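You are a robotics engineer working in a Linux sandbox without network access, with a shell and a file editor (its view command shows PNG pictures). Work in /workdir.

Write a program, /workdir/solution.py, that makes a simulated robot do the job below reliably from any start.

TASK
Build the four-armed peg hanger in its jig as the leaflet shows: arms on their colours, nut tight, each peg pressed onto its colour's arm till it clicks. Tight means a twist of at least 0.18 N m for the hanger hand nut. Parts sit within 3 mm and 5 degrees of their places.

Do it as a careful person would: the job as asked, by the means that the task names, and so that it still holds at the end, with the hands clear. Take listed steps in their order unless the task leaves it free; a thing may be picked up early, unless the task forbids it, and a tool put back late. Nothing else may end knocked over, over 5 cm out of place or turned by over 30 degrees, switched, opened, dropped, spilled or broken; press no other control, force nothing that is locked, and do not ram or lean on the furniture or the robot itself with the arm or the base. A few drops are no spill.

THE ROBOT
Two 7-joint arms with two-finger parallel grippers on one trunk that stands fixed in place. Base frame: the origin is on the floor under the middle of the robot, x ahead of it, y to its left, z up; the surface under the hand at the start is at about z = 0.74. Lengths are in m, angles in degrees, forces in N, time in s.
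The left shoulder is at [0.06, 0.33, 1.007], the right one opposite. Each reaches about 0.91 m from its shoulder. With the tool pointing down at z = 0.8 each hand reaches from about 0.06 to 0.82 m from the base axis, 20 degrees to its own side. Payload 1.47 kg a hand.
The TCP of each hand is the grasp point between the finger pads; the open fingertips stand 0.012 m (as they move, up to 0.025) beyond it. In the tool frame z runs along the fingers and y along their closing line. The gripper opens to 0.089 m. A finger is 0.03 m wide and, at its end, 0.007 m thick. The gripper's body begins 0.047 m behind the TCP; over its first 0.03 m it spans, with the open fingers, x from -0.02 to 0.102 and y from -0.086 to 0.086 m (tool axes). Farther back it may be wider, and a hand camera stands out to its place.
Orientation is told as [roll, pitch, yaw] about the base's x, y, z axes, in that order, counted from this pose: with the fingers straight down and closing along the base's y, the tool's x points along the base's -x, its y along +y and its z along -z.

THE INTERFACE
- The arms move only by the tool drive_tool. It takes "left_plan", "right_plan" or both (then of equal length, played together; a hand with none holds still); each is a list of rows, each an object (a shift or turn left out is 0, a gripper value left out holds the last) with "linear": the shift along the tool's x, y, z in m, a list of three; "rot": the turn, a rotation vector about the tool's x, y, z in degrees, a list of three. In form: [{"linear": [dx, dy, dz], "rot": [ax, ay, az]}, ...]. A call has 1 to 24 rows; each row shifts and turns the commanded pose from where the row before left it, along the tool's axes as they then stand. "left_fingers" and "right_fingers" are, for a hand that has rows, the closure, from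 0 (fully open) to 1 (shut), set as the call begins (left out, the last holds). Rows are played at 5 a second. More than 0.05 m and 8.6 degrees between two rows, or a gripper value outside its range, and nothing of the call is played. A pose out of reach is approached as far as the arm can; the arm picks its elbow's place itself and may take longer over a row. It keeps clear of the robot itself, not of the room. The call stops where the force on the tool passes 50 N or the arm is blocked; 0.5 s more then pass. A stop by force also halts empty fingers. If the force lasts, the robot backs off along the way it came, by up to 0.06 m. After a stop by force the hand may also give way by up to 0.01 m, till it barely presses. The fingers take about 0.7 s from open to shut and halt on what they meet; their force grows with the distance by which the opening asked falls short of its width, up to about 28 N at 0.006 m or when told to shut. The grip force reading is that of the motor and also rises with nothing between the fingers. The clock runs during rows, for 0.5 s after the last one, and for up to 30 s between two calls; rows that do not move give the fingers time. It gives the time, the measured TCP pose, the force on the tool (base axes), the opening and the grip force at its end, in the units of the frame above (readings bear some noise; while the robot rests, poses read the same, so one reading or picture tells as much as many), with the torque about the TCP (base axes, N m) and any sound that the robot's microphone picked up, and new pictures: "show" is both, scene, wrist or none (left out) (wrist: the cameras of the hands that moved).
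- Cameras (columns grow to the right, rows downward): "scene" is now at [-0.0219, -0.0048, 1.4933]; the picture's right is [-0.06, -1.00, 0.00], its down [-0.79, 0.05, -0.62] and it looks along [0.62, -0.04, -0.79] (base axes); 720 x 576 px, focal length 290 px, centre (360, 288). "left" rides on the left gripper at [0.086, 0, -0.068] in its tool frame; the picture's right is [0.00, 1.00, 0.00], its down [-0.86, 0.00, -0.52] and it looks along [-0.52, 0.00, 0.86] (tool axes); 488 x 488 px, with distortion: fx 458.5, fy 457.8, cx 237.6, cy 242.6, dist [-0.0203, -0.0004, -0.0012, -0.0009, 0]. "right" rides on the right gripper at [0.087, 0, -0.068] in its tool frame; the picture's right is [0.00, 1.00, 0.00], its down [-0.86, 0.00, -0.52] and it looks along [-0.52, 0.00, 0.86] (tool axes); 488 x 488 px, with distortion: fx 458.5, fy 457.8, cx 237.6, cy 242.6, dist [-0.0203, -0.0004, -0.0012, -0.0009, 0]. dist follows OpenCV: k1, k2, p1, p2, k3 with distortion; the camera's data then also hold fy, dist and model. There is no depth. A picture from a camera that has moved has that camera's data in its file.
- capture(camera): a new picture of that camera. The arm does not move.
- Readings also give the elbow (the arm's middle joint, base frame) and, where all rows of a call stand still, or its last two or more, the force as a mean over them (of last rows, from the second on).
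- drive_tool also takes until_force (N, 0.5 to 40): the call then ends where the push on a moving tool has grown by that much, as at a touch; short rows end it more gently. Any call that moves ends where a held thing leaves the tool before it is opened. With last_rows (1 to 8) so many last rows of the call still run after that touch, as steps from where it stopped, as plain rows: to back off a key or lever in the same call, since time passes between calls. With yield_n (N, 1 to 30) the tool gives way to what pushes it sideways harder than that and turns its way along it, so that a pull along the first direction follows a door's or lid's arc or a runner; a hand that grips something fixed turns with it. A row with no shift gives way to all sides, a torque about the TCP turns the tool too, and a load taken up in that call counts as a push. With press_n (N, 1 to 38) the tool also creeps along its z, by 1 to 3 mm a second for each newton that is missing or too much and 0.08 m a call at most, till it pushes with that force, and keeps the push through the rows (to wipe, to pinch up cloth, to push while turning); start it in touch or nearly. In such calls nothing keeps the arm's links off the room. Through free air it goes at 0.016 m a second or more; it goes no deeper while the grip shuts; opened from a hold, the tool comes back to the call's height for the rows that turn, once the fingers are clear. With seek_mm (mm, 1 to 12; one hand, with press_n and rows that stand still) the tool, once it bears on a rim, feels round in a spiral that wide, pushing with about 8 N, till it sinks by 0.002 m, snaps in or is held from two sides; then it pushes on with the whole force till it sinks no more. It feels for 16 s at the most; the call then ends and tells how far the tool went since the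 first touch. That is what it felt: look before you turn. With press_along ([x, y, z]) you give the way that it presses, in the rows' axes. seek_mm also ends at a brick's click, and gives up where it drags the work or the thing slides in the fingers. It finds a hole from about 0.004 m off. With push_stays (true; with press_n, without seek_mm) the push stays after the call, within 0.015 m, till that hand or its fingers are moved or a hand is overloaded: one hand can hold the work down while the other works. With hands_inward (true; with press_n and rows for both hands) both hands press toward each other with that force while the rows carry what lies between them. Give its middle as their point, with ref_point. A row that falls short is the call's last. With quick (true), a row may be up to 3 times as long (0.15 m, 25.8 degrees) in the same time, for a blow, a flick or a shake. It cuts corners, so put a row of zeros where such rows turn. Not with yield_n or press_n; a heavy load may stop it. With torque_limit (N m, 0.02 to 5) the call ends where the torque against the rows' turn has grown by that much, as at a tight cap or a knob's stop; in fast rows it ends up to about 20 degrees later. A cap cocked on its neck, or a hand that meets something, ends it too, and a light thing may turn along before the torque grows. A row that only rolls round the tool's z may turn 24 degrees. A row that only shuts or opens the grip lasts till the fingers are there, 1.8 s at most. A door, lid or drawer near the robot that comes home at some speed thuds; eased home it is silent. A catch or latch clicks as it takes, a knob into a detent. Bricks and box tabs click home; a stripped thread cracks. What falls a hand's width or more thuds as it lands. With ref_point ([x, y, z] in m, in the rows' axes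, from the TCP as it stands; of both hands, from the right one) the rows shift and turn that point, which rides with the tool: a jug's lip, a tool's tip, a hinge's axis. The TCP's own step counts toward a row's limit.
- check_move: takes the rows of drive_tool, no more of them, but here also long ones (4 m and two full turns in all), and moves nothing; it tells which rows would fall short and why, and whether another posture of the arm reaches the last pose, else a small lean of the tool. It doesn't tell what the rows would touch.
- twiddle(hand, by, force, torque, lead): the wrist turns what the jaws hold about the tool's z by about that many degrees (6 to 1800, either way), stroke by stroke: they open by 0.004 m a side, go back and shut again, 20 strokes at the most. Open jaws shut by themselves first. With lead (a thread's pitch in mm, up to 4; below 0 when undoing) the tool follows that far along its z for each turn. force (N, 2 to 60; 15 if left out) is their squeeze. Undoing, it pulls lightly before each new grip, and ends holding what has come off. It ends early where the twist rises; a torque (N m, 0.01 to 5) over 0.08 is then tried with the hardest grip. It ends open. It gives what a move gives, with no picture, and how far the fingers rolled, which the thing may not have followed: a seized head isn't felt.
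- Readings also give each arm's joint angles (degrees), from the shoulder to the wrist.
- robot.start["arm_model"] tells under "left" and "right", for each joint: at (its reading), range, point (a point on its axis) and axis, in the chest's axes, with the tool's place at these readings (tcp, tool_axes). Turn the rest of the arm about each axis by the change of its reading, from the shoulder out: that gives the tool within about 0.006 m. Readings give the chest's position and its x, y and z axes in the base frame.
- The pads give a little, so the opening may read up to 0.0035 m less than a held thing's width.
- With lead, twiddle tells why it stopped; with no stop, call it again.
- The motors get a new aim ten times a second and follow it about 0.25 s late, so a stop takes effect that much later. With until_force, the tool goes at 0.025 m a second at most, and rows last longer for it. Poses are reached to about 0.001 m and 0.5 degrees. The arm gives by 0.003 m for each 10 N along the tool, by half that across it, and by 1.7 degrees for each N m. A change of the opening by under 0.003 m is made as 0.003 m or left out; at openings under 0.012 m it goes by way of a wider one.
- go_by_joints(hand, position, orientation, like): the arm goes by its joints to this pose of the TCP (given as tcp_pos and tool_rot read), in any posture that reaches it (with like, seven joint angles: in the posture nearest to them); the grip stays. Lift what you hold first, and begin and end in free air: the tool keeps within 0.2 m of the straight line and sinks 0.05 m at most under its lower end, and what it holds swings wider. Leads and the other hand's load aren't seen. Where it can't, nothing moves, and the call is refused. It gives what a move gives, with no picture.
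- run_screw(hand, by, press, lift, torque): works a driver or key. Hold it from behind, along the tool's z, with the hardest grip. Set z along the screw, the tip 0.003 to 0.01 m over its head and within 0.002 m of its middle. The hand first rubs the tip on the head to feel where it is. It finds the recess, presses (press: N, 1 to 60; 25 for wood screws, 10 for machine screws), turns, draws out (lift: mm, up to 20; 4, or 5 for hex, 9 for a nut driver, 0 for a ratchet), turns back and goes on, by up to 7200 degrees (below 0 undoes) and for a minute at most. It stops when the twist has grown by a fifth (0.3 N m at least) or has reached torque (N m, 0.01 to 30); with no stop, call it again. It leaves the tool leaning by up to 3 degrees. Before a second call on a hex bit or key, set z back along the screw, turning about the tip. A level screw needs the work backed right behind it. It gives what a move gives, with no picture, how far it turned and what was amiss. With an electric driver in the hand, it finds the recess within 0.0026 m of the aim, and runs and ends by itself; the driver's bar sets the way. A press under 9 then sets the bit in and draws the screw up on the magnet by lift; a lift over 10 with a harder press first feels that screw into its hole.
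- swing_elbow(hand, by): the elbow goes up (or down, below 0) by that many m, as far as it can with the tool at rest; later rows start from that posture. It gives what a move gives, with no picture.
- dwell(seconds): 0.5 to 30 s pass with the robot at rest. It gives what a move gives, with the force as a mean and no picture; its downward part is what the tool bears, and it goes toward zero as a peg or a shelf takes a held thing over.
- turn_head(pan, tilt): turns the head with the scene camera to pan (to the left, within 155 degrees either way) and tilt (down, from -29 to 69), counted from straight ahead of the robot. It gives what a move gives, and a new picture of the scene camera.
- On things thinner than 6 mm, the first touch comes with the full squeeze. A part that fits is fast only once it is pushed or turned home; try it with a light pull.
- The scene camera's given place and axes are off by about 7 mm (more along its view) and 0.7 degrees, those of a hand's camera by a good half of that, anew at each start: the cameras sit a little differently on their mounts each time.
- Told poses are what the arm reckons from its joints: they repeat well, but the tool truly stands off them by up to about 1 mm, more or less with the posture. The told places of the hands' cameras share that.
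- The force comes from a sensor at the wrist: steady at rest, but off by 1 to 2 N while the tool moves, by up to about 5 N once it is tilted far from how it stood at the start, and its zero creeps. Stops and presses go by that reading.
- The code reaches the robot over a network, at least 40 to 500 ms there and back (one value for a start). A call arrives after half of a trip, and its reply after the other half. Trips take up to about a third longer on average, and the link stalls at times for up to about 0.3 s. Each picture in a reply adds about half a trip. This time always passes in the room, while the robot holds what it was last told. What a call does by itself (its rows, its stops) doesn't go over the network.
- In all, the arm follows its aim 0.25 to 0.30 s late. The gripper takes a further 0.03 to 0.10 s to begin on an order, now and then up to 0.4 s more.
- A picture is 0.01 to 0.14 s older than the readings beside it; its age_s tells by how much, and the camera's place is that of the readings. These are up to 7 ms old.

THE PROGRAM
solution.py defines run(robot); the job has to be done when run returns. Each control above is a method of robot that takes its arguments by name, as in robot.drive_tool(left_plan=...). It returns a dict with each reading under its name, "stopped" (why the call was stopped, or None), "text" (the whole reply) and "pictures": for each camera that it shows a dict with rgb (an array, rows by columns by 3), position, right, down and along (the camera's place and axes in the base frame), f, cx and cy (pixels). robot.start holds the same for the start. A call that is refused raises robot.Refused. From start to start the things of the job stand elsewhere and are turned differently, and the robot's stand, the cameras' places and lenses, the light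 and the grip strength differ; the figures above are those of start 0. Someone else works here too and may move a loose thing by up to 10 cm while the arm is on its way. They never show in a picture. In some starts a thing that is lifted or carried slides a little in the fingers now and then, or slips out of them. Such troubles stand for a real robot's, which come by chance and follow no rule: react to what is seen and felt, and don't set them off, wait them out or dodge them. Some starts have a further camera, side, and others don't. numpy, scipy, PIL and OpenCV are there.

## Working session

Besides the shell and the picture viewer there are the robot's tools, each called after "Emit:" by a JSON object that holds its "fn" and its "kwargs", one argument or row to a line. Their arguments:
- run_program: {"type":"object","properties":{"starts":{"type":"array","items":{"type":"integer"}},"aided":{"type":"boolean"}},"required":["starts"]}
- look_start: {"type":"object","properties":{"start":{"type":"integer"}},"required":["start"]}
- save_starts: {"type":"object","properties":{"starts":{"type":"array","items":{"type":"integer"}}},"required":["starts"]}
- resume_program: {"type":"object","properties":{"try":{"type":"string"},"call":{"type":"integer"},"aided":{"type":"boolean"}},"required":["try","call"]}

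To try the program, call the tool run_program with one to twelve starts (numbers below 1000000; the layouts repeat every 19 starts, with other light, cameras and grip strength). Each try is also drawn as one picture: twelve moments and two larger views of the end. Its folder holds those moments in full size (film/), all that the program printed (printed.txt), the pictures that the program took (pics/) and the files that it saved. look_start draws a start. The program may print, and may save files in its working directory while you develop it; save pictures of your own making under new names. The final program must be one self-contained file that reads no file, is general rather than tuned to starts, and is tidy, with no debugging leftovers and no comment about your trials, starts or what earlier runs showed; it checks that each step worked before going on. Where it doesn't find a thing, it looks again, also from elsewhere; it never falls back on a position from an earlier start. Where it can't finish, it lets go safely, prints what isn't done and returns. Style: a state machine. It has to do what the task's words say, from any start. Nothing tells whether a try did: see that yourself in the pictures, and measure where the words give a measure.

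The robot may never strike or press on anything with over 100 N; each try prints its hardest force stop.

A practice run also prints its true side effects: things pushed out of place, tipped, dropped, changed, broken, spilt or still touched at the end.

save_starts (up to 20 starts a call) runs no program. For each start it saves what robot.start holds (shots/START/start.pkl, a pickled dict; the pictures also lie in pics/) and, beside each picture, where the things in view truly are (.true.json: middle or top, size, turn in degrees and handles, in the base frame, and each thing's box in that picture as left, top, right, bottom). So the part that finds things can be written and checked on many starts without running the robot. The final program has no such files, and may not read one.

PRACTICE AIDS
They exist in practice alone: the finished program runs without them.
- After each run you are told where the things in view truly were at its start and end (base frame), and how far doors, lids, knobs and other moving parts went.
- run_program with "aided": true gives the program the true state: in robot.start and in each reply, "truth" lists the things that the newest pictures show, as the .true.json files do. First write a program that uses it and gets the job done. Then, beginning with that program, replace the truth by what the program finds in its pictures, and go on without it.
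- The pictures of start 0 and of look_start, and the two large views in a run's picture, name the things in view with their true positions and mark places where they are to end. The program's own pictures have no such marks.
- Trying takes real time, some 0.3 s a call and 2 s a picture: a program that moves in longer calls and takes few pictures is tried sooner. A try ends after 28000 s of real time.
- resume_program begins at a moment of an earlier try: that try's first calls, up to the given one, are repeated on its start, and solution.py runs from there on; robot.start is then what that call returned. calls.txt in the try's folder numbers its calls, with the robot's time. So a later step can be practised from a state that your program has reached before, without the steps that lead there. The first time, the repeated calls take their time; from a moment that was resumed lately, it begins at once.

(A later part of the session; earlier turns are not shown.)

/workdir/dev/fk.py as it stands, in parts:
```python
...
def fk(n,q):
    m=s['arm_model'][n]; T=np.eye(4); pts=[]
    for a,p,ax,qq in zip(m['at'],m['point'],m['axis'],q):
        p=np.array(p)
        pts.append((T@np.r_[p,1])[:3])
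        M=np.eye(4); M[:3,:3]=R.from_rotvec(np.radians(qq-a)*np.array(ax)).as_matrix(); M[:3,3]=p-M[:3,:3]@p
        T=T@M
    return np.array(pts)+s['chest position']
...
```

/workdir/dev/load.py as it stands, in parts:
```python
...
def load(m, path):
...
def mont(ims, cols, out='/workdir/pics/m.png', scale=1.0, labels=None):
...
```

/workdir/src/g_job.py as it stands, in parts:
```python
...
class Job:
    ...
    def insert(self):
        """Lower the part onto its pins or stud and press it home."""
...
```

```bash
cd /workdir && ls runs runs/008_start2 runs/008_start2/film | head -60; grep -v "^   pic\|recognise" runs/008_start2/log.txt | sed -e 's/| *[a-z]* joints allow a turn about[^|]*//g' | cut -c1-330 | sed -n '/STATE pick #2[0-9][0-9] orange/,$p' | head -90
```

```text
runs:
002_start1
003_start0
004_start0
005_start0
006_start18
007_start10
007_start12
007_start14
007_start16
007_start3
007_start7
008_start1
008_start2

runs/008_start2:
calls.txt
dump.pkl
film
film.png
log.txt
pics
printed.txt
solution.py

runs/008_start2/film:
00_0s.png
01_26s.png
02_52s.png
03_77s.png
04_105s.png
05_134s.png
06_160s.png
07_212s.png
08_271s.png
09_337s.png
10_456s.png
11_549s.png
STATE pick #232 orange nut
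    #233 t370.7 r 15 {'right_fingers': 0.4887640449438202} [0.4446, -0.4069, 0.8256] F [0.2, -0.2, -0.1] T [0.04, 0.03, 0.0] w 0.0452 0.0 right joints allow a turn about the tool's z of: [140.0, -200.0]
   measure orange nut pics [61] sup 0.60 n 54 pose [ -15.97 -376.69  -85.8    -0.01   -0.    -41.2 ] step [-0.31  0.15  0.01 -0.   -0.   -3.91]
    #235 t371.9 r 2  [0.4447, -0.4066, 0.8024] F [0.3, -0.1, 0.0] T [0.02, 0.06, 0.01] w 0.0452 0.0 right joints allow a turn about the tool's z of: [190.0, -200.0]
    #236 t373.0 r 2  [0.4448, -0.4065, 0.8026] F [0.2, -0.1, 0.1] T [0.02, 0.04, 0.0] w 0.0452 0.0 right joints allow a turn about the tool's z of: [190.0, -200.0]
    #237 t374.0 r 2  [0.4448, -0.4065, 0.8026] F [0.3, 0.0, 0.1] T [0.01, 0.05, 0.0] w 0.0452 0.2 right joints allow a turn about the tool's z of: [190.0, -200.0]
    #238 t375.8 r 6 {'until_force': 5} [0.445, -0.4077, 0.7799] F [0.2, -0.3, -0.1] T [0.06, 0.03, 0.01] w 0.0452 0.0 right joints allow a turn about the tool's z of: [190.0, -200.0]
    #239 t376.9 r 2  [0.4449, -0.4065, 0.7811] F [0.1, -0.3, -0.2] T [0.06, 0.02, 0.0] w 0.0452 0.0 right joints allow a turn about the tool's z of: [190.0, -200.0]
    #240 t378.1 r 2 {'right_fingers': 1.0} [0.4449, -0.4065, 0.7811] F [0.4, -0.2, -0.1] T [0.04, 0.05, -0.01] w 0.0295 27.9 right joints allow a turn about the tool's z of: [190.0, -200.0]
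    #241 t379.4 r 3  [0.4449, -0.4075, 0.7954] F [0.2, -0.1, -0.2] T [0.02, 0.04, 0.0] w 0.0295 27.8 right joints allow a turn about the tool's z of: [190.0, -200.0]
    #242 t380.2 r 1  [0.4445, -0.4068, 0.8148] F [0.3, -0.2, -0.3] T [0.04, 0.05, 0.0] w 0.0295 27.7 right joints allow a turn about the tool's z of: [190.0, -200.0]
   measure orange nut pics [62] sup 0.86 n 65 pose [ -16.03 -376.87  -52.09   -0.06    0.01  -41.1 ] step [-0.16 -0.07 -0.12  0.01 -0.02  0.  ]
   measure orange nut pics [62] sup 0.82 n 62 pose [ -16.33 -376.61  -52.39   -0.05    0.4   -41.1 ] step [-0.49 -0.07  0.18  0.02 -0.41  0.  ]
  grasp right [  0.03  -0.07  27.59 179.99   0.06   0.  ] skew 0 w 0.0315 cpu 0.1
STATE deliver #243 orange nut
    #244 t383.6 r 12  [0.461, -0.0302, 0.9056] F [0.2, -0.2, -0.2] T [0.04, 0.04, 0.0] w 0.0295 28.1 right joints allow a turn about the tool's z of: [180.0, -210.0]
   measure orange nut pics [63] sup 0.84 n 62 pose [ 0.15  0.14 38.68  0.31 -0.21  0.2 ] step [-0.02  0.05  0.03  0.01  0.03 -0.  ]
   measure orange nut pics [63] sup 0.83 n 62 pose [-0.07  0.16 38.45  0.34 -0.26  0.2 ] step [-0.25  0.04  0.26  0.03  0.07 -0.01]
  grasp right [  0.06  -0.01  27.63 179.98   0.08  -0.  ] skew 0 w 0.0315 cpu 0.1
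STATE insert #245 orange nut
    #246 t384.9 r 2  [0.4613, -0.0304, 0.9001] F [0.3, 0.0, -0.3] T [0.01, 0.06, 0.0] w 0.0295 28.3 right joints allow a turn about the tool's z of: [180.0, -210.0]
    #247 t385.9 r 2  [0.4613, -0.0303, 0.9001] F [0.3, -0.4, -0.2] T [0.06, 0.05, 0.0] w 0.0295 27.9 right joints allow a turn about the tool's z of: [180.0, -210.0]
    #248 t387.0 r 2  [0.4605, -0.0303, 0.8988] F [0.3, -0.3, -0.1] T [0.06, 0.05, 0.0] w 0.0295 27.5 right joints allow a turn about the tool's z of: [180.0, -210.0]
    #249 t388.2 r 3 {'until_force': 3} [0.4612, -0.0304, 0.8951] F [0.3, -0.1, 0.2] T [0.01, -0.01, 0.01] w 0.0295 28.2 right joints allow a turn about the tool's z of: [180.0, -210.0] | stopped in row 3 (right hand): the force on the tool changed by as much as was asked; the commanded pose now lies on the row's line, as far alo
    #250 t389.2 r 2 {'press_n': 5, 'press_along': [0.0047, -0.0036, 1.0]} [0.461, -0.0301, 0.8948] F [-2.2, -1.2, 5.8] T [-0.31, 0.03, 0.01] w 0.0295 28.0 right joints allow a turn about the tool's z of: [180.0, -210.0]
  short -0.73 
STATE tighten #250 orange nut
    #251 t455.6 r twiddle {'by': 1800, 'force': 15, 'torque': 0.27, 'lead': 1.5} [0.4609, -0.0321, 0.8932] F [0.2, -0.3, 0.1] T [0.05, 0.03, 0.0] w 0.0448 0.1 fingers rolled: 1060.0 | strokes: 7
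    #252 t492.4 r twiddle {'by': 1800, 'force': 15, 'torque': 0.27, 'lead': 1.5} [0.4611, -0.0316, 0.8935] F [0.4, -0.3, 0.3] T [0.05, 0.06, -0.01] w 0.0445 0.1 fingers rolled: 320.0 | strokes: 4 | stopped: the twist at the wrist rose to the torque asked for
    #253 t493.5 r 2  [0.461, -0.0321, 0.9381] F [0.4, -0.3, 0.0] T [0.04, 0.05, 0.0] w 0.0445 0.1 right joints allow a turn about the tool's z of: [50.0, -330.0]
STATE next_step #254 orange nut
STATE plan #254 pink peg
  grasp right [ -0.     0.    55.92 180.     0.   180.  ] skew 0 w 0.012 cpu 0.0
STATE pick #254 pink peg
    #255 t499.2 r 24 {'right_fingers': 0.7078651685393258} [0.4227, 0.0862, 0.8954] F [0.4, -0.3, 0.2] T [0.04, 0.05, -0.01] w 0.0256 0.0 right joints allow a turn about the tool's z of: [230.0, -160.0]
    #256 t503.1 r 16 {'right_fingers': 0.7078651685393258} [0.3995, 0.1547, 0.855] F [0.3, -0.2, -0.1] T [0.03, 0.06, 0.0] w 0.0256 0.0 right joints allow a turn about the tool's z of: [330.0, -80.0]
   measure pink peg pics [65] sup 0.88 n 88 pose [-61.62 185.24 -85.98   0.06   0.03   1.51] step [0.38 0.24 0.02 0.06 0.03 1.51]
    #258 t504.3 r 2  [0.4002, 0.1553, 0.8318] F [0.5, -0.4, -0.1] T [0.08, 0.07, 0.0] w 0.0256 0.2 right joints allow a turn about the tool's z of: [330.0, -50.0]
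    #259 t505.3 r 2  [0.4001, 0.1553, 0.832] F [0.4, -0.3, 0.2] T [0.06, 0.06, -0.01] w 0.0256 0.1 right joints allow a turn about the tool's z of: [330.0, -50.0]
    #260 t506.4 r 2  [0.4001, 0.1553, 0.8319] F [0.4, -0.2, 0.1] T [0.04, 0.08, -0.01] w 0.0256 0.1 right joints allow a turn about the tool's z of: [330.0, -50.0]
    #261 t507.4 r 2  [0.4003, 0.1553, 0.8308] F [0.4, -0.3, 0.1] T [0.05, 0.05, -0.01] w 0.0256 0.1 right joints allow a turn about the tool's z of: [330.0, -50.0]
    #262 t509.2 r 6 {'until_force': 5} [0.4001, 0.1551, 0.8092] F [0.4, -0.3, 0.0] T [0.05, 0.07, -0.01] w 0.0256 0.0 right joints allow a turn about the tool's z of: [330.0, -80.0]
    #263 t510.7 r 2 {'right_fingers': 1.0} [0.4, 0.155, 0.8091] F [0.3, 0.1, 0.4] T [0.03, 0.05, 0.0] w 0.0121 27.6 right joints allow a turn about the tool's z of: [330.0, -80.0]
    #264 t511.9 r 3  [0.4, 0.1543, 0.823] F [0.3, -0.1, 0.0] T [0.02, 0.04, 0.0] w 0.0121 27.4 right joints allow a turn about the tool's z of: [330.0, -80.0]
    #265 t512.8 r 1  [0.3991, 0.1543, 0.843] F [0.3, -0.3, -0.3] T [0.04, 0.06, -0.01] w 0.0121 27.7 right joints allow a turn about the tool's z of: [330.0, -50.0]
   measure pink peg pics [66] sup 0.86 n 38 pose [-62.29 184.46 -51.76   0.2   -0.1    1.54] step [ 0.1  -0.26  0.08  0.    0.04 -0.01]
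   measure pink peg pics [66] sup 0.89 n 41 pose [-62.57 184.44 -51.4    0.19  -0.33   1.54] step [ 0.54 -0.28 -0.28  0.01 -0.2  -0.  ]
  grasp right [  0.18   0.26  55.95 180.    -0.03 179.99] skew 0 w 0.012 cpu 0.2
STATE deliver #266 pink peg
    #267 t515.9 r 11  [0.5691, -0.1406, 0.9209] F [0.3, -0.2, -0.2] T [0.04, 0.04, 0.0] w 0.0121 27.4 right joints allow a turn about the tool's z of: [320.0, -60.0]
   measure pink peg pics [67] sup 0.88 n 23 pose [ 107.79 -110.23   25.81    0.12   -0.35  -45.03] step [ 0.08 -0.06  0.09  0.01 -0.02 -0.03]
   measure pink peg pics [67] sup 0.86 n 25 pose [ 107.07 -109.41   26.02    0.14    0.48  -45.02] step [ 0.61  0.   -0.12 -0.01  0.81 -0.03]
  grasp right [  0.26   0.32  56.04 179.99  -0.06 179.97] skew 0 w 0.012 cpu 0.1
STATE insert #268 pink peg
    #269 t517.1 r 2  [0.5698, -0.1395, 0.9151] F [0.1, -0.3, 0.1] T [0.05, 0.02, 0.0] w 0.0121 27.5 right joints allow a turn about the tool's z of: [320.0, -60.0]
    #270 t518.1 r 2  [0.5698, -0.1395, 0.9153] F [0.2, -0.2, 0.0] T [0.04, 0.03, -0.01] w 0.0121 27.3 right joints allow a turn about the tool's z of: [320.0, -60.0]
    #271 t519.2 r 2  [0.5708, -0.1397, 0.9142] F [0.2, -0.3, -0.1] T [0.06, 0.02, 0.0] w 0.0121 27.5 right joints allow a turn about the tool's z of: [320.0, -60.0]
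    #272 t520.5 r 3 {'until_force': 3} [0.5711, -0.1394, 0.9102] F [0.5, -0.5, 0.2] T [0.04, 0.05, 0.0] w 0.0121 28.0 right joints allow a turn about the tool's z of: [320.0, -60.0] | stopped in row 3 (right hand): the force on the tool changed by as much as was asked; the commanded pose now lies on the row's line, as far along 
    #273 t521.8 r 2 {'press_n': 6, 'press_along': [0.0052, -0.0022, 1.0]} [0.5712, -0.1392, 0.9094] F [-0.4, -1.0, 5.4] T [0.01, 0.08, 0.0] w 0.0121 27.9 right joints allow a turn about the tool's z of: [320.0, -60.0]
    #274 t538.6 r 2 {'press_n': 8, 'press_along': [0.0069, -0.0057, 1.0], 'seek_mm': 5} [0.5758, -0.1343, 0.9082] F [-7.1, 3.3, 9.3] T [0.23, 0.45, 0.0] w 0.0121 28.0 right joints allow a turn about the tool's z of: [320.0, -60.0] | the right tool went since the first touch: [0.0044, 0.005, -0.0012]
    #275 t539.6 r 2 {'press_n': 15, 'press_along': [-0.0105, -0.0021, 0.9999]} [0.5761, -0.1343, 0.9081] F [-7.9, 2.0, 13.5] T [0.17, 0.51, 0.02] w 0.0121 28.1 right joints allow a turn about the tool's z of: [320.0, -60.0]
    #276 t540.7 r 2 {'press_n': 25, 'press_along': [-0.0088, -0.0021, 1.0]} [0.5767, -0.134, 0.9065] F [-10.5, 2.0, 20.3] T [0.18, 0.67, 0.02] w 0.0121 28.0 right joints allow a turn about the tool's z of: [320.0, -60.0]
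    #277 t541.7 r 2 {'press_n': 38, 'press_along': [-0.0123, -0.0039, 0.9999]} [0.5771, -0.1343, 0.9031] F [-13.8, 0.6, 30.5] T [0.06, 0.66, 0.04] w 0.0121 28.6 right joints allow a turn about the tool's z of: [320.0, -60.0] | heard: snap
    #278 t543.8 r 2 {'right_fingers': 0.7629213483146067} [0.5772, -0.1343, 0.9033] F [0.5, -0.2, -0.1] T [0.04, 0.06, -0.01] w 0.0209 0.1 right joints allow a turn about the tool's z of: [320.0, -60.0]
    #279 t544.9 r 2  [0.5785, -0.1388, 0.8978] F [0.4, -0.4, -0.2] T [0.07, 0.05, -0.01] w 0.0212 0.1 right joints allow a turn about the tool's z of: [320.0, -60.0]
TROUBLE Trouble the right hand did not get where it was sent: None
STATE recover #279 pink peg
STATE withdraw #279 pink peg
    #280 t548.5 r 14  [0.4194, -0.5912, 1.0558] F [0.4, -0.4, 0.0] T [0.07, 0.06, -0.01] w 0.0212 0.1 right joints allow a turn about the tool's z of: [260.0, -140.0]
```

```bash
cd /workdir && grep -n "leant" runs/008_start*/log.txt | cut -c1-500; sed -n '1,200p' runs/008_start2/log.txt | grep -v recognise | sed -e 's/| *[a-z]* joints allow a turn about[^|]*//g' | cut -c1-220 | sed -n '60,110p'
```

```text
runs/008_start2/log.txt:84:    #66 t112.2 l 10  [0.4191, 0.592, 1.0571] F [-0.4, 0.2, -0.1] T [-0.01, -0.09, 0.01] w 0.0887 0.2 left joints allow a turn about the tool's z of: [140.0, -250.0] | the left forearm leant on something, up to 16 N
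runs/008_start2/log.txt:85:    #67 t115.7 r 14  [0.4773, -0.1305, 0.8475] F [0.3, 0.0, 0.0] T [0.01, 0.06, 0.02] w 0.0884 0.1 right joints allow a turn about the tool's z of: [250.0, -140.0] | the left forearm leant on something, up to 9 N
   pic 19 #58 off [-0.12 -0.19  0.22] J [61.0, -31.0, -48.3, 119.1, -22.7, 83.1, 154.7]
    #59 t96.8 l 24  [0.4675, 0.1709, 1.0608] F [-0.7, -0.3, -0.6] T [0.05, -0.12, 0.0] w 0.0887 0.0 left joints allow a turn about the tool's z of: [190.0, -200.0]
    #60 t99.2 l 9  [0.4748, 0.1152, 1.0612] F [-0.3, 0.3, -0.1] T [-0.02, -0.05, 0.0] w 0.0887 0.1 left joints allow a turn about the tool's z of: [130.0, -260.0]
   pic 20 #61 off [-0.17 -1.01 -0.28] J [136.7, -58.6, -66.3, 99.6, -53.9, 104.4, -52.2]
    #62 t101.5 l 7  [0.2459, 0.1795, 1.0619] F [-0.4, 0.1, -0.3] T [0.01, -0.07, 0.01] w 0.0887 0.0 left joints allow a turn about the tool's z of: [180.0, -340.0]
   pic 21 #63 off [-0.45 -0.92  0.03] J [117.3, -73.8, -35.3, 135.4, -36.3, 110.5, -43.6]
    #64 t105.1 l 14  [0.4695, 0.207, 1.0614] F [-0.4, 0.0, -0.3] T [0.01, -0.06, 0.0] w 0.0887 0.0 left joints allow a turn about the tool's z of: [220.0, -180.0]
   pic 22 #65 off [ 0.56 -1.03  0.21] J [107.5, -43.1, -64.5, 109.6, -38.2, 91.8, 19.2]
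   measure yellow arm pics [18, 20, 6, 19] sup 0.86 n 395 pose [ 59.54 179.73 -85.8    0.02   0.05  -0.04] step [0.05 0.59 0.2  0.02 0.05 0.02]
   measure blue arm pics [22, 20, 19, 21] sup 0.94 n 388 pose [ 59.09 234.92 -85.89  -0.03   0.07   0.15] step [ 0.11  0.64  0.11 -0.03  0.07  0.04]
   measure green arm pics [7, 17, 6, 8] sup 0.99 n 449 pose [  20.81 -107.9   -85.84    0.01    0.04 -160.49] step [ 0.04 -0.57  0.16  0.01  0.04 -0.02]
   measure pink arm pics [11, 7, 8, 9] sup 0.81 n 333 pose [  60.44 -234.7   -85.87    0.01    0.08    0.19] step [0.16 0.89 0.13 0.01 0.08 0.01]
   measure orange nut pics [8, 10, 11, 9] sup 0.78 n 142 pose [ -15.54 -377.02  -85.96   -0.01   -0.    -72.07] step [-0.77  0.38  0.04 -0.01 -0.   -1.49]
  CAL right [460.89 -29.86 839.18   0.     0.    -0.09] [ 2.66  0.33 -7.4  -0.14 -0.03  0.06] [ 86.45   0.03 -66.91] [0.99 1.02 0.99]
  CAL left [461.64 -30.23 838.86   0.     0.    -0.05] [ 0.45  2.49 -0.32 -0.09 -0.06  0.3 ] [ 86.63  -0.17 -68.31] [1.04 1.02 0.94]
  missing [] leaflet [[153.0, -377.0, -96.0], [521.0, 191.0, 175.0]]
STATE next_step #65 None
STATE examine #65 green arm
    #66 t112.2 l 10  [0.4191, 0.592, 1.0571] F [-0.4, 0.2, -0.1] T [-0.01, -0.09, 0.01] w 0.0887 0.2 left joints allow a turn about the tool's z of: [140.0, -250.0] | the left forearm leant on something, up to 16 N
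    #67 t115.7 r 14  [0.4773, -0.1305, 0.8475] F [0.3, 0.0, 0.0] T [0.01, 0.06, 0.02] w 0.0884 0.1 right joints allow a turn about the tool's z of: [250.0, -140.0] | the left forearm leant on something, up to 9 N
    #68 t116.8 r swing_elbow {'by': 0.2} [0.4772, -0.131, 0.8477] F [0.2, -0.1, -0.1] T [0.02, 0.03, 0.0] w 0.0884 0.0 right hand out of reach, approached as far as the arm can: row 1
   pic 23 #69 off [-0.42  0.56 -0.01] J [156.8, -12.9, -130.4, 127.7, -13.9, 44.9, -69.3]
    #70 t120.2 r 13  [0.4965, -0.1484, 0.8463] F [0.3, 0.2, 0.1] T [-0.03, 0.04, 0.02] w 0.0884 0.1 right joints allow a turn about the tool's z of: [190.0, -200.0]
    #71 t121.2 r swing_elbow {'by': 0.2} [0.4964, -0.1484, 0.8463] F [0.4, 0.2, 0.0] T [-0.03, 0.04, 0.02] w 0.0884 0.0 right hand out of reach, approached as far as the arm can: row 1
   pic 24 #72 off [-0.33  0.03  0.38] J [153.3, -16.5, -133.6, 124.1, 0.0, 46.5, -11.2]
    #73 t126.4 r 22  [0.4794, -0.1465, 0.8472] F [0.5, 0.0, -0.1] T [0.02, 0.09, 0.02] w 0.0884 0.0 right joints allow a turn about the tool's z of: [20.0, -360.0]
    #74 t127.3 r swing_elbow {'by': 0.2} [0.4795, -0.1465, 0.8474] F [0.4, 0.0, 0.0] T [0.01, 0.06, 0.02] w 0.0884 0.1 right hand out of reach, approached as far as the arm can: row 1
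   pic 25 #75 off [-0.42  0.12 -0.01] J [155.1, -11.7, -130.7, 128.7, -12.9, 44.5, 153.3]
   measure green arm pics [23, 24, 25] sup 0.98 n 646 pose [  20.91 -108.11  -85.54    0.03    0.06 -160.43] step [-0.04  0.07  0.46  0.03  0.06 -0.04]
STATE plan #75 green arm
  grasp left [ 21.15   0.    29.69 180.   -14.   180.  ] skew 0 w 0.018000000000000002 cpu 0.2
STATE pick #75 green arm
    #76 t133.5 r 23  [0.4188, -0.5913, 1.055] F [0.3, -0.1, -0.3] T [0.01, 0.05, 0.01] w 0.0884 0.0 right joints allow a turn about the tool's z of: [310.0, -80.0]
    #77 t134.4 r swing_elbow {'by': 0.2} [0.4187, -0.5912, 1.055] F [0.4, -0.2, -0.2] T [0.03, 0.07, 0.01] w 0.0884 0.0 right hand out of reach, approached as far as the arm can: row 1
    #78 t139.7 l 20 {'left_fingers': 0.6404494382022472} [0.4521, -0.1477, 0.8265] F [-0.4, -0.3, 0.0] T [0.06, -0.08, 0.01] w 0.0317 0.0 left joints allow a turn about the tool's z of: [280.0, -130.0]
   pic 26 #79 off [ 0.59 -0.68  0.03] J [71.6, 36.6, -20.8, 94.1, -1.4, 47.5, 75.5]
   measure green arm pics [26] sup 0.99 n 223 pose [  21.19 -107.91  -85.46    0.03    0.01 -160.41] step [-0.33 -0.1   0.08  0.   -0.05  0.02]
    #80 t140.9 l 2  [0.4574, -0.1466, 0.8047] F [-0.3, 0.1, -0.5] T [0.0, -0.08, -0.01] w 0.0317 0.0 left joints allow a turn about the tool's z of: [280.0, -130.0]
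    #81 t141.9 l 2  [0.4574, -0.1464, 0.8047] F [-0.1, 0.1, -0.2] T [0.0, -0.03, -0.01] w 0.0317 0.1 left joints allow a turn about the tool's z of: [280.0, -130.0]
    #82 t143.8 l 6 {'until_force': 5} [0.4623, -0.1444, 0.7824] F [-0.4, 0.0, 0.1] T [0.01, -0.08, 0.0] w 0.0317 0.0 left joints allow a turn about the tool's z of: [280.0, -130.0]
    #83 t144.8 l 2  [0.4623, -0.1445, 0.7828] F [-0.5, 0.0, 0.1] T [0.02, -0.09, 0.0] w 0.0317 0.1 left joints allow a turn about the tool's z of: [280.0, -130.0]
    #84 t146.3 l 2 {'left_fingers': 1.0} [0.4623, -0.1446, 0.7828] F [-0.1, 0.0, 0.4] T [0.01, -0.03, 0.0] w 0.018 27.9 left joints allow a turn about the tool's z of: [280.0, -130.0]
    #85 t147.3 l 2  [0.4626, -0.1446, 0.7974] F [-0.6, -0.2, -0.2] T [0.05, -0.1, 0.0] w 0.018 27.3 left joints allow a turn about the tool's z of: [280.0, -130.0]
    #86 t148.3 l 1  [0.4621, -0.1447, 0.8172] F [-0.4, -0.1, -0.5] T [0.03, -0.08, -0.01] w 0.018 28.0 left joints allow a turn about the tool's z of: [270.0, -130.0]
   pic 27 #87 off [ 0.66 -0.56 -0.03] J [70.5, 37.9, -20.6, 93.9, -1.6, 46.1, 75.1]
   measure green arm pics [27] sup 0.91 n 129 pose [  21.19 -107.71  -51.1     0.06    0.11 -160.48] step [ 0.14 -0.26  0.05 -0.01  0.02  0.18]
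   measure green arm pics [27] sup 0.91 n 130 pose [  21.27 -107.69  -51.23    0.09    0.1  -160.48] step [ 0.18 -0.26  0.19 -0.04  0.02  0.17]
  grasp left [  21.2     0.26   29.45  179.97  -14.14 -179.82] skew 0 w 0.018000000000000002 cpu 0.2
STATE deliver #87 green arm
    #88 t150.9 l 9  [0.3833, -0.1072, 0.8862] F [-0.5, 0.1, -0.2] T [0.0, -0.09, -0.02] w 0.018 28.1 left joints allow a turn about the tool's z of: [290.0, -110.0]
   pic 28 #89 off [ 0.48 -0.64 -0.04] J [80.4, 22.9, -24.8, 103.4, -5.3, 58.8, 104.8]
```

View /workdir/runs/008_start2/film.png

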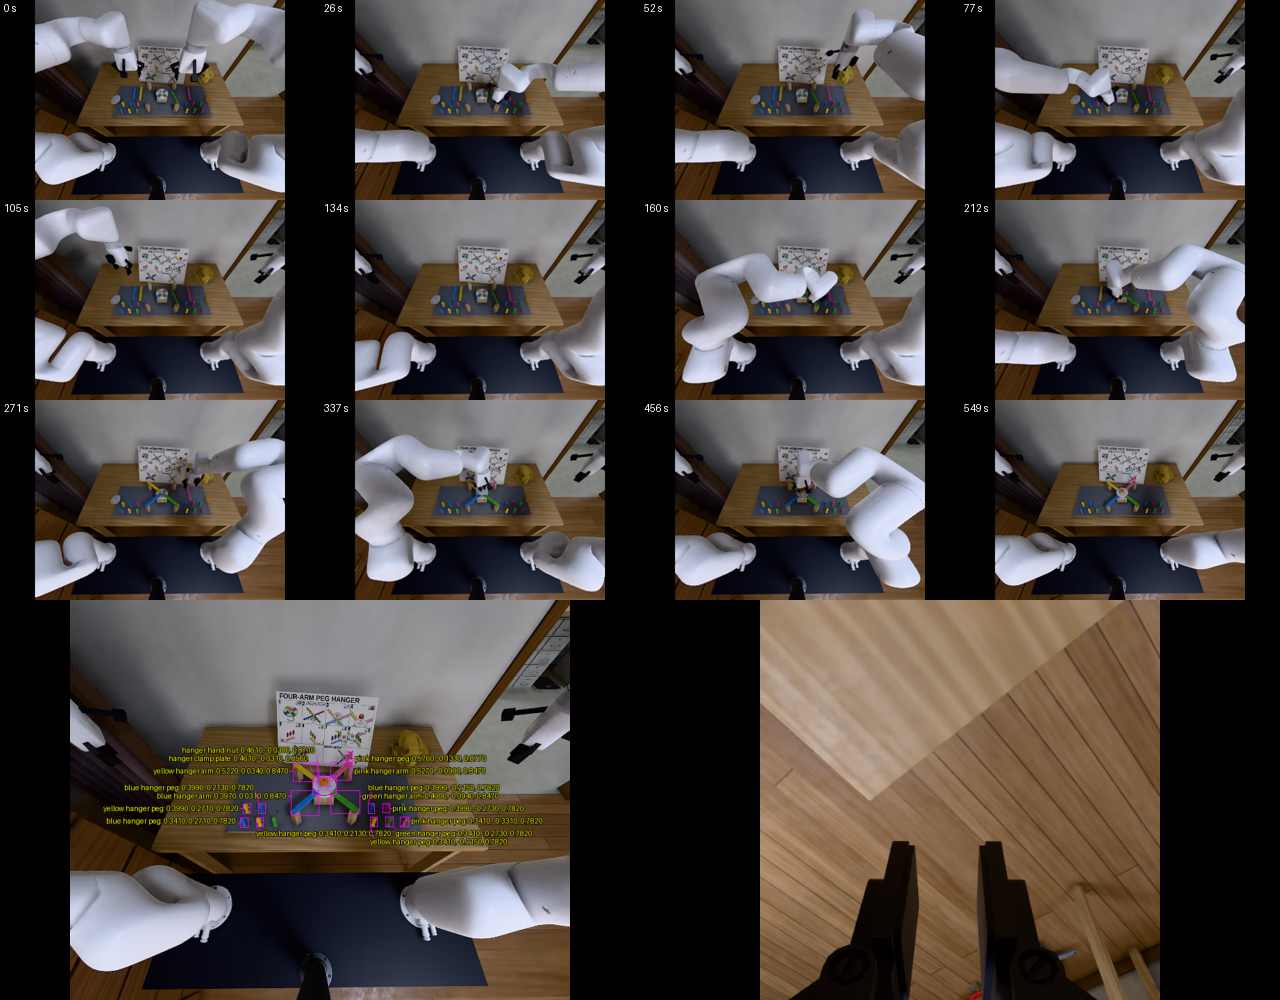

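```bash
cd /workdir && cat dev/fk.py; sed -n 60,72p runs/008_start2/calls.txt; python3 -c "
import pickle
d=pickle.load(open('shots/2/start.pkl','rb'))
print(d.keys()); print(d['pictures'].keys()); print(d['arm_model']['left']); print(d['text'][:1500])"
```

```text
import pickle,numpy as np,re,sys
from scipy.spatial.transform import Rotation as R
s=pickle.load(open('shots/18/start.pkl','rb'))
def fk(n,q):
    m=s['arm_model'][n]; T=np.eye(4); pts=[]
    for a,p,ax,qq in zip(m['at'],m['point'],m['axis'],q):
        p=np.array(p)
        pts.append((T@np.r_[p,1])[:3])
        M=np.eye(4); M[:3,:3]=R.from_rotvec(np.radians(qq-a)*np.array(ax)).as_matrix(); M[:3,3]=p-M[:3,:3]@p
        T=T@M
    return np.array(pts)+s['chest position']
if __name__=='__main__':
    for n in ('left','right'):
        print(n,s['arm_model'][n])
    for l in open('runs/006_start18/printed.txt'):
        m=re.match(r'(\w+) travel (\[.*?\]).*None (\[.*?\])',l)
        if m:
            q=eval(m[3]); p=fk(m[1],q); print(m[1],m[2],q,'elbow',p[3].round(2),'wrist',p[5].round(2))
60 99.2 s drive_tool
61 99.3 s capture
62 101.5 s drive_tool
63 101.5 s capture
64 105.1 s drive_tool
65 105.1 s capture
66 112.2 s drive_tool
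67 115.7 s drive_tool
68 116.8 s swing_elbow
69 116.9 s capture
70 120.2 s drive_tool
71 121.2 s swing_elbow
72 121.3 s capture
dict_keys(['stopped', 'text', 't', 'left_tcp_pos', 'left_tool_rot', 'left_force', 'left_wrist_torque', 'left_grip_width', 'left_grip_force', 'left_joint angles', 'left_elbow', 'right_tcp_pos', 'right_tool_rot', 'right_force', 'right_wrist_torque', 'right_grip_width', 'right_grip_force', 'right_joint angles', 'right_elbow', 'chest position', 'chest axes', 'head pan, tilt', 'pictures', 'arm_model'])
dict_keys(['scene', 'right', 'left'])
{'at': [35.79, -12.7, -9.64, 115.26, -2.13, 77.27, -153.09], 'range': [[-175.0, 175.0], [-116.0, 118.0], [-175.0, 175.0], [-3.0, 181.0], [-175.0, 175.0], [-95.0, 178.0], [-175.0, 175.0]], 'point': [[0.06, 0.33, 0.0], [0.06, 0.33, 0.0], [0.0078, 0.3677, 0.2858], [0.0539, 0.3453, 0.2972], [0.3684, 0.1892, 0.2973], [0.3684, 0.1892, 0.2973], [0.4362, 0.1549, 0.2003]], 'axis': [[0.0, 0.0, -1.0], [0.5848, 0.8112, 0.0], [0.1783, -0.1286, -0.9755], [0.444, 0.8953, -0.0368], [-0.8702, 0.4407, 0.2203], [0.4517, 0.8922, -0.0006], [0.0002, 0.0005, 1.0]], 'slides': [False, False, False, False, False, False, False], 'tcp': [0.4362, 0.1548, 0.0505], 'tool_axes': [[-1.0, -0.001, 0.0002], [-0.001, 1.0, -0.0005], [-0.0002, -0.0005, -1.0]]}
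t: 0.0
left_tcp_pos: [0.4362, 0.1547, 1.0575]
left_tool_rot: [0.0, 0.0, 0.0]
left_force: [-0.1, 0.0, -0.1]
left_wrist_torque: [0.01, -0.02, 0.0]
left_grip_width: 0.0887
left_grip_force: 0.0
left_joint angles: [35.8, -12.7, -9.6, 115.3, -2.1, 77.3, -153.1]
left_elbow: [0.0539, 0.345, 1.304]
right_tcp_pos: [0.3636, -0.1452, 1.1057]
right_tool_rot: [0.0, 0.0, 0.0]
right_force: [0.0, 0.0, 0.0]
right_wrist_torque: [0.0, 0.0, 0.0]
right_grip_width: 0.0887
right_grip_force: 0.0
right_joint angles: [58.0, -25.1, -20.2, 116.7, -8.5, 87.1, -140.0]
right_elbow: [0.0329, -0.4074, 1.2929]
chest position: [-0.0, 0.0, 1.007]
chest axes: [[1.0, -0.0002, 0.0], [0.0002, 1.0, 0.0], [0.0, 0.0, 1.0]]
head pan, tilt: [-0.8, 56.9]
```

```bash
cd /workdir && python3 -c "
import sys; sys.path.insert(0,'dev')
from load import *
import glob
ims=[cv2.imread(glob.glob(f'shots/{s}/pics/*scene.png')[0])[...,::-1] for s in range(19)]
mont(ims,5,scale=0.53)
"
```

```text
(no output)
```

View /workdir/pics/m.png

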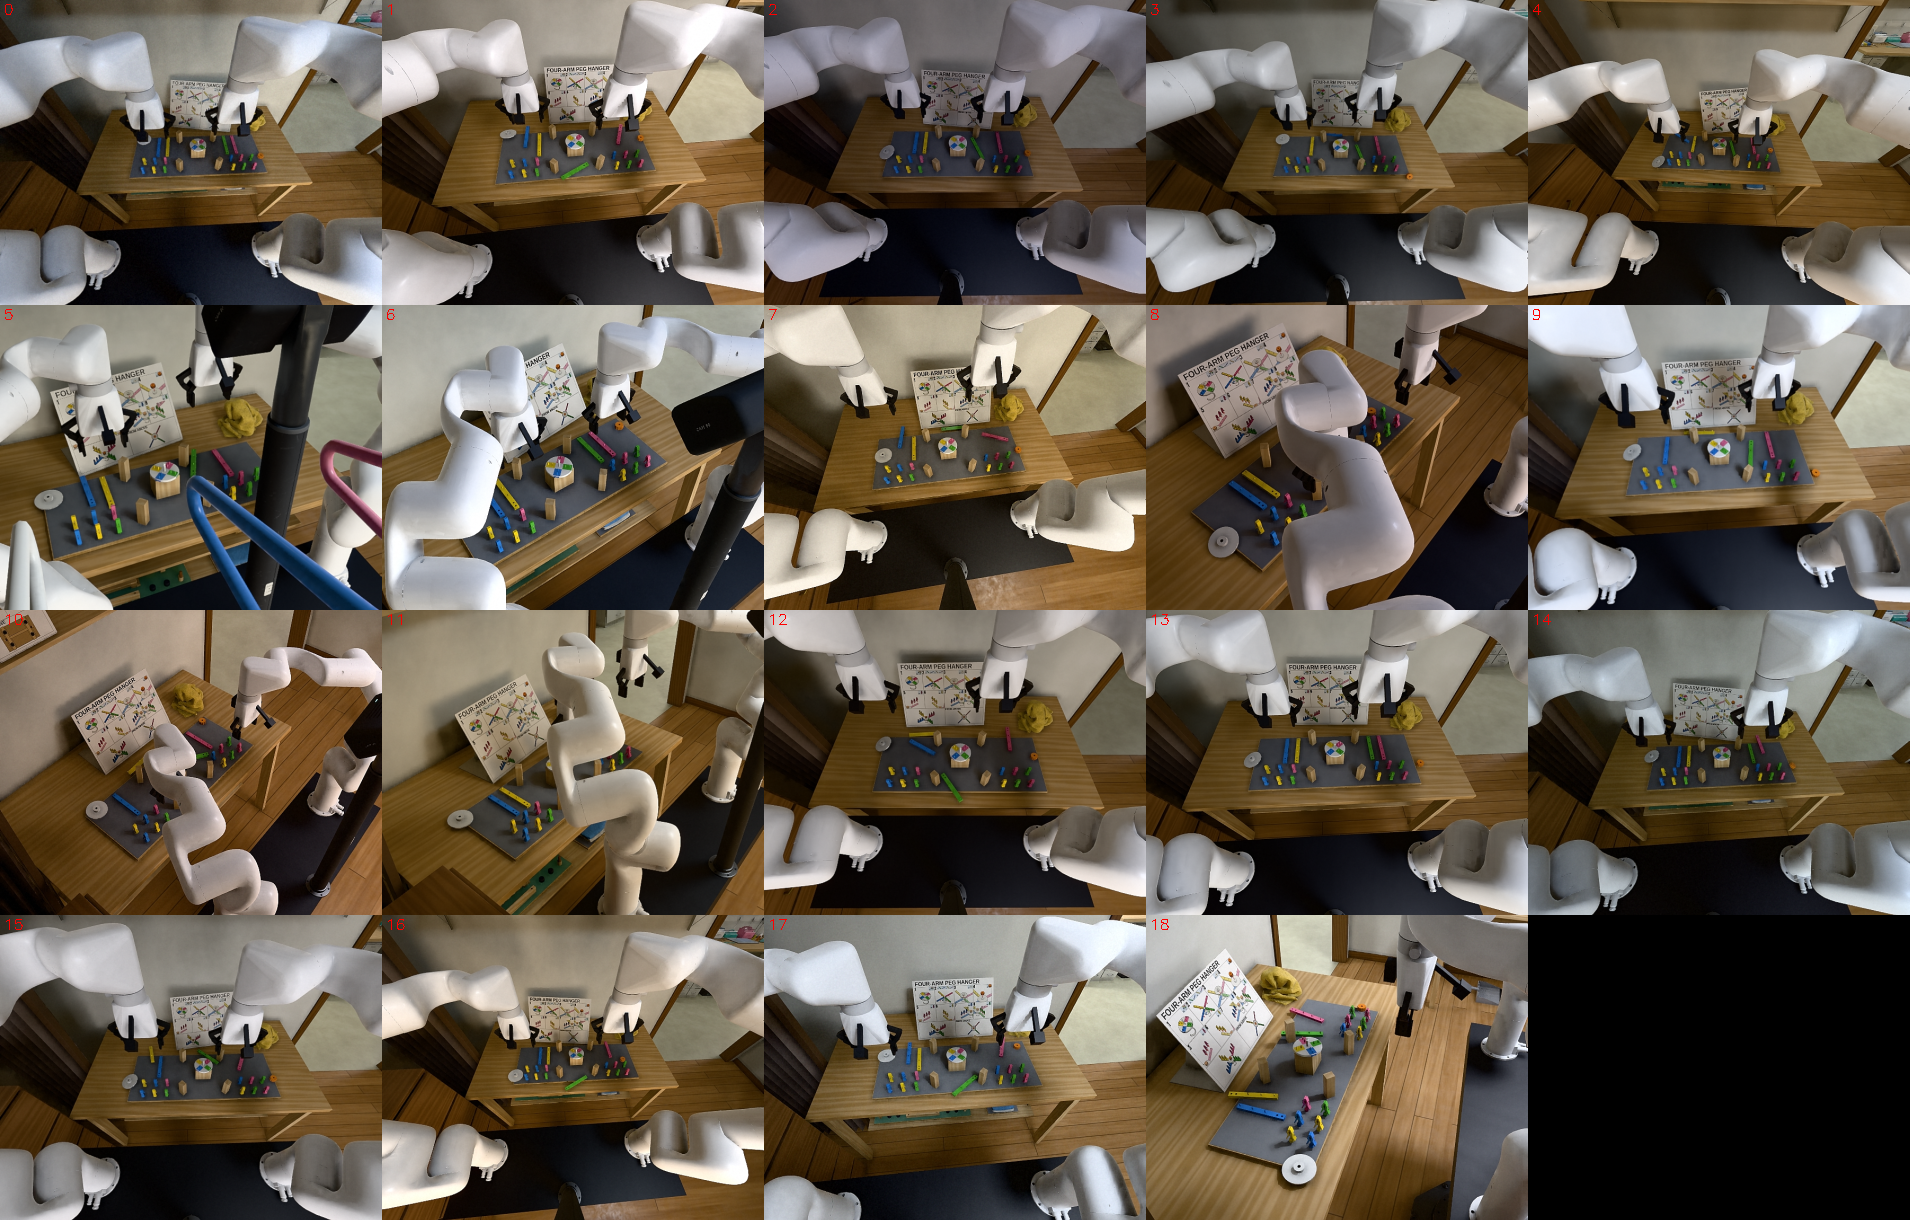

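```bash
cd /workdir && cat > dev/el.py <<'E'
import sys,re; sys.path.insert(0,'dev')
from fk import *
last=None
for l in open(sys.argv[1]):
    m=re.match(r'\s+#(\d+) t\S+ ([lr]) .*?(\[[^\]]*\]) F',l)
    if m: last=m
    m=re.match(r'\s+pic (\d+) #(\d+).*J (\[.*\])',l)
    if m and last:
        n='left' if last[2]=='l' else 'right'; q=eval(m[3]); p=fk(n,q)
        if abs(p[3][1])>0.42 or p[3][2]<1.22 or len(sys.argv)>2: print(m[1],m[2],n,last[3],q,'elbow',p[3].round(2),'wrist',p[5].round(2))
E
python3 dev/el.py runs/008_start2/log.txt; python3 dev/el.py runs/008_start1/log.txt | tail -12; cat shots/2/pics/*scene*.true.json | python3 -c "
import json,sys
d=json.load(sys.stdin)
for t in (d if isinstance(d,list) else d.get('things',d)): print(t if not isinstance(t,dict) else {k:v for k,v in t.items() if k!='box'})" | cut -c1-200 | head -30
```

```text
19 58 left [0.4456, 0.3383, 1.0602] [61.0, -31.0, -48.3, 119.1, -22.7, 83.1, 154.7] elbow [0.04 0.45 1.28] wrist [0.37 0.36 1.31]
20 61 left [0.4748, 0.1152, 1.0612] [136.7, -58.6, -66.3, 99.6, -53.9, 104.4, -52.2] elbow [0.27 0.46 1.18] wrist [0.45 0.19 1.31]
21 63 left [0.2459, 0.1795, 1.0619] [117.3, -73.8, -35.3, 135.4, -36.3, 110.5, -43.6] elbow [0.21 0.56 1.13] wrist [0.25 0.26 1.31]
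22 65 left [0.4695, 0.207, 1.0614] [107.5, -43.1, -64.5, 109.6, -38.2, 91.8, 19.2] elbow [0.16 0.49 1.24] wrist [0.42 0.26 1.31]
26 79 left [0.4521, -0.1477, 0.8265] [71.6, 36.6, -20.8, 94.1, -1.4, 47.5, 75.5] elbow [0.15 0.13 1.21] wrist [ 0.35 -0.11  1.06]
27 87 left [0.4621, -0.1447, 0.8172] [70.5, 37.9, -20.6, 93.9, -1.6, 46.1, 75.1] elbow [0.15 0.13 1.21] wrist [ 0.36 -0.1   1.05]
33 110 right [0.509, 0.2053, 0.8262] [66.4, 62.0, -35.6, 52.4, 32.5, 73.6, -142.1] elbow [ 0.2  -0.09  1.11] wrist [0.45 0.16 1.07]
34 119 right [0.507, 0.2051, 0.8146] [67.3, 62.6, -36.4, 53.8, 33.8, 72.2, -143.2] elbow [ 0.2  -0.08  1.1 ] wrist [0.45 0.16 1.06]
40 143 right [0.5198, 0.1496, 0.8241] [58.7, 49.1, -19.5, 70.7, 16.4, 63.1, 37.9] elbow [ 0.21 -0.12  1.16] wrist [0.46 0.1  1.07]
41 152 right [0.5213, 0.149, 0.814] [59.4, 50.1, -20.7, 71.2, 17.9, 61.9, 37.5] elbow [ 0.21 -0.12  1.16] wrist [0.46 0.1  1.06]
30 110 left [0.6323, 0.1795, 0.8532] [55.4, 42.8, -52.8, 93.3, 37.1, 63.1, 67.4] elbow [0.22 0.17 1.2 ] wrist [0.56 0.17 1.1 ]
31 112 left [0.6388, 0.1629, 0.8534] [40.5, 35.8, -30.8, 91.7, 20.5, 58.2, -41.4] elbow [0.24 0.22 1.22] wrist [0.56 0.17 1.1 ]
33 116 left [0.6323, 0.1694, 0.8247] [45.9, 39.0, -37.4, 95.0, 27.9, 55.4, -4.4] elbow [0.23 0.2  1.21] wrist [0.56 0.17 1.07]
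34 125 left [0.6304, 0.1695, 0.8141] [46.7, 40.1, -38.0, 95.7, 28.8, 54.3, -4.8] elbow [0.23 0.19 1.2 ] wrist [0.55 0.17 1.06]
40 148 right [0.5704, 0.0988, 0.8231] [67.0, 57.9, -46.7, 68.1, 40.9, 70.2, 20.9] elbow [ 0.2  -0.1   1.13] wrist [0.5  0.07 1.07]
41 157 right [0.5695, 0.0982, 0.8131] [67.5, 58.7, -46.9, 68.9, 41.8, 69.2, 20.9] elbow [ 0.2  -0.1   1.13] wrist [0.5  0.07 1.06]
42 159 right [0.5724, -0.0182, 0.8815] [67.6, 38.9, -47.8, 90.1, 31.1, 64.8, -32.5] elbow [ 0.18 -0.15  1.21] wrist [ 0.5  -0.04  1.13]
51 203 left [0.6677, 0.263, 0.8502] [18.8, 34.8, -15.9, 89.5, 10.7, 57.1, -90.1] elbow [0.26 0.28 1.22] wrist [0.59 0.26 1.1 ]
52 205 left [0.6743, 0.2773, 0.8501] [30.7, 39.9, -34.1, 87.2, 24.5, 60.4, 5.6] elbow [0.27 0.24 1.2 ] wrist [0.6  0.26 1.1 ]
53 207 left [0.6591, 0.2802, 0.8498] [44.8, 45.6, -53.7, 90.6, 39.6, 64.5, 101.7] elbow [0.25 0.2  1.19] wrist [0.59 0.26 1.1 ]
54 209 left [0.6739, 0.2723, 0.8298] [25.7, 44.4, -29.0, 80.1, 21.8, 66.5, -6.0] elbow [0.29 0.25 1.18] wrist [0.62 0.26 1.08]
55 220 left [0.6698, 0.2721, 0.8176] [26.8, 44.6, -29.7, 82.3, 22.8, 64.4, -7.0] elbow [0.28 0.25 1.18] wrist [0.62 0.26 1.07]
{'name': 'pink hanger arm', 'centre': [0.521, -0.265, 0.762], 'size': [0.149, 0.018, 0.017], 'yaw': 0.0, 'tilt': 0, 'foot_top_z': [0.754, 0.771]}
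{'name': 'yellow hanger arm', 'centre': [0.521, 0.15, 0.762], 'size': [0.149, 0.018, 0.017], 'yaw': 0.0, 'tilt': 0, 'foot_top_z': [0.754, 0.771]}
{'name': 'blue hanger arm', 'centre': [0.521, 0.205, 0.762], 'size': [0.149, 0.018, 0.017], 'yaw': 0.0, 'tilt': 0, 'foot_top_z': [0.754, 0.771]}
{'name': 'green hanger arm', 'centre': [0.482, -0.138, 0.762], 'size': [0.149, 0.018, 0.017], 'yaw': -160.0, 'tilt': 0, 'foot_top_z': [0.754, 0.771]}
{'name': 'hanger clamp plate', 'centre': [0.46, 0.357, 0.759], 'size': [0.088, 0.088, 0.014], 'yaw': 21.0, 'tilt': 17, 'foot_top_z': [0.736, 0.782]}
{'name': 'hanger hand nut', 'centre': [0.445, -0.407, 0.762], 'size': [0.032, 0.032, 0.016], 'yaw': 72.0, 'tilt': 0, 'foot_top_z': [0.754, 0.77]}
{'name': 'pink hanger peg', 'centre': [0.399, -0.273, 0.782], 'size': [0.027, 0.012, 0.056], 'yaw': 0.0, 'tilt': 0, 'foot_top_z': [0.754, 0.81]}
{'name': 'pink hanger peg', 'centre': [0.399, 0.155, 0.782], 'size': [0.027, 0.012, 0.056], 'yaw': 0.0, 'tilt': 0, 'foot_top_z': [0.754, 0.81]}
{'name': 'pink hanger peg', 'centre': [0.341, -0.331, 0.782], 'size': [0.027, 0.012, 0.056], 'yaw': 0.0, 'tilt': 0, 'foot_top_z': [0.754, 0.81]}
{'name': 'yellow hanger peg', 'centre': [0.341, 0.213, 0.782], 'size': [0.027, 0.012, 0.056], 'yaw': 0.0, 'tilt': 0, 'foot_top_z': [0.754, 0.81]}
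{'name': 'yellow hanger peg', 'centre': [0.341, -0.215, 0.782], 'size': [0.027, 0.012, 0.056], 'yaw': 0.0, 'tilt': 0, 'foot_top_z': [0.754, 0.81]}
{'name': 'yellow hanger peg', 'centre': [0.399, 0.271, 0.782], 'size': [0.027, 0.012, 0.056], 'yaw': 0.0, 'tilt': 0, 'foot_top_z': [0.754, 0.81]}
{'name': 'blue hanger peg', 'centre': [0.399, 0.213, 0.782], 'size': [0.027, 0.012, 0.056], 'yaw': 0.0, 'tilt': 0, 'foot_top_z': [0.754, 0.81]}
{'name': 'blue hanger peg', 'centre': [0.341, 0.271, 0.782], 'size': [0.027, 0.012, 0.056], 'yaw': 0.0, 'tilt': 0, 'foot_top_z': [0.754, 0.81]}
{'name': 'blue hanger peg', 'centre': [0.399, -0.215, 0.782], 'size': [0.027, 0.012, 0.056], 'yaw': 0.0, 'tilt': 0, 'foot_top_z': [0.754, 0.81]}
{'name': 'green hanger peg', 'centre': [0.341, -0.273, 0.782], 'size': [0.027, 0.012, 0.056], 'yaw': 0.0, 'tilt': 0, 'foot_top_z': [0.754, 0.81]}
```

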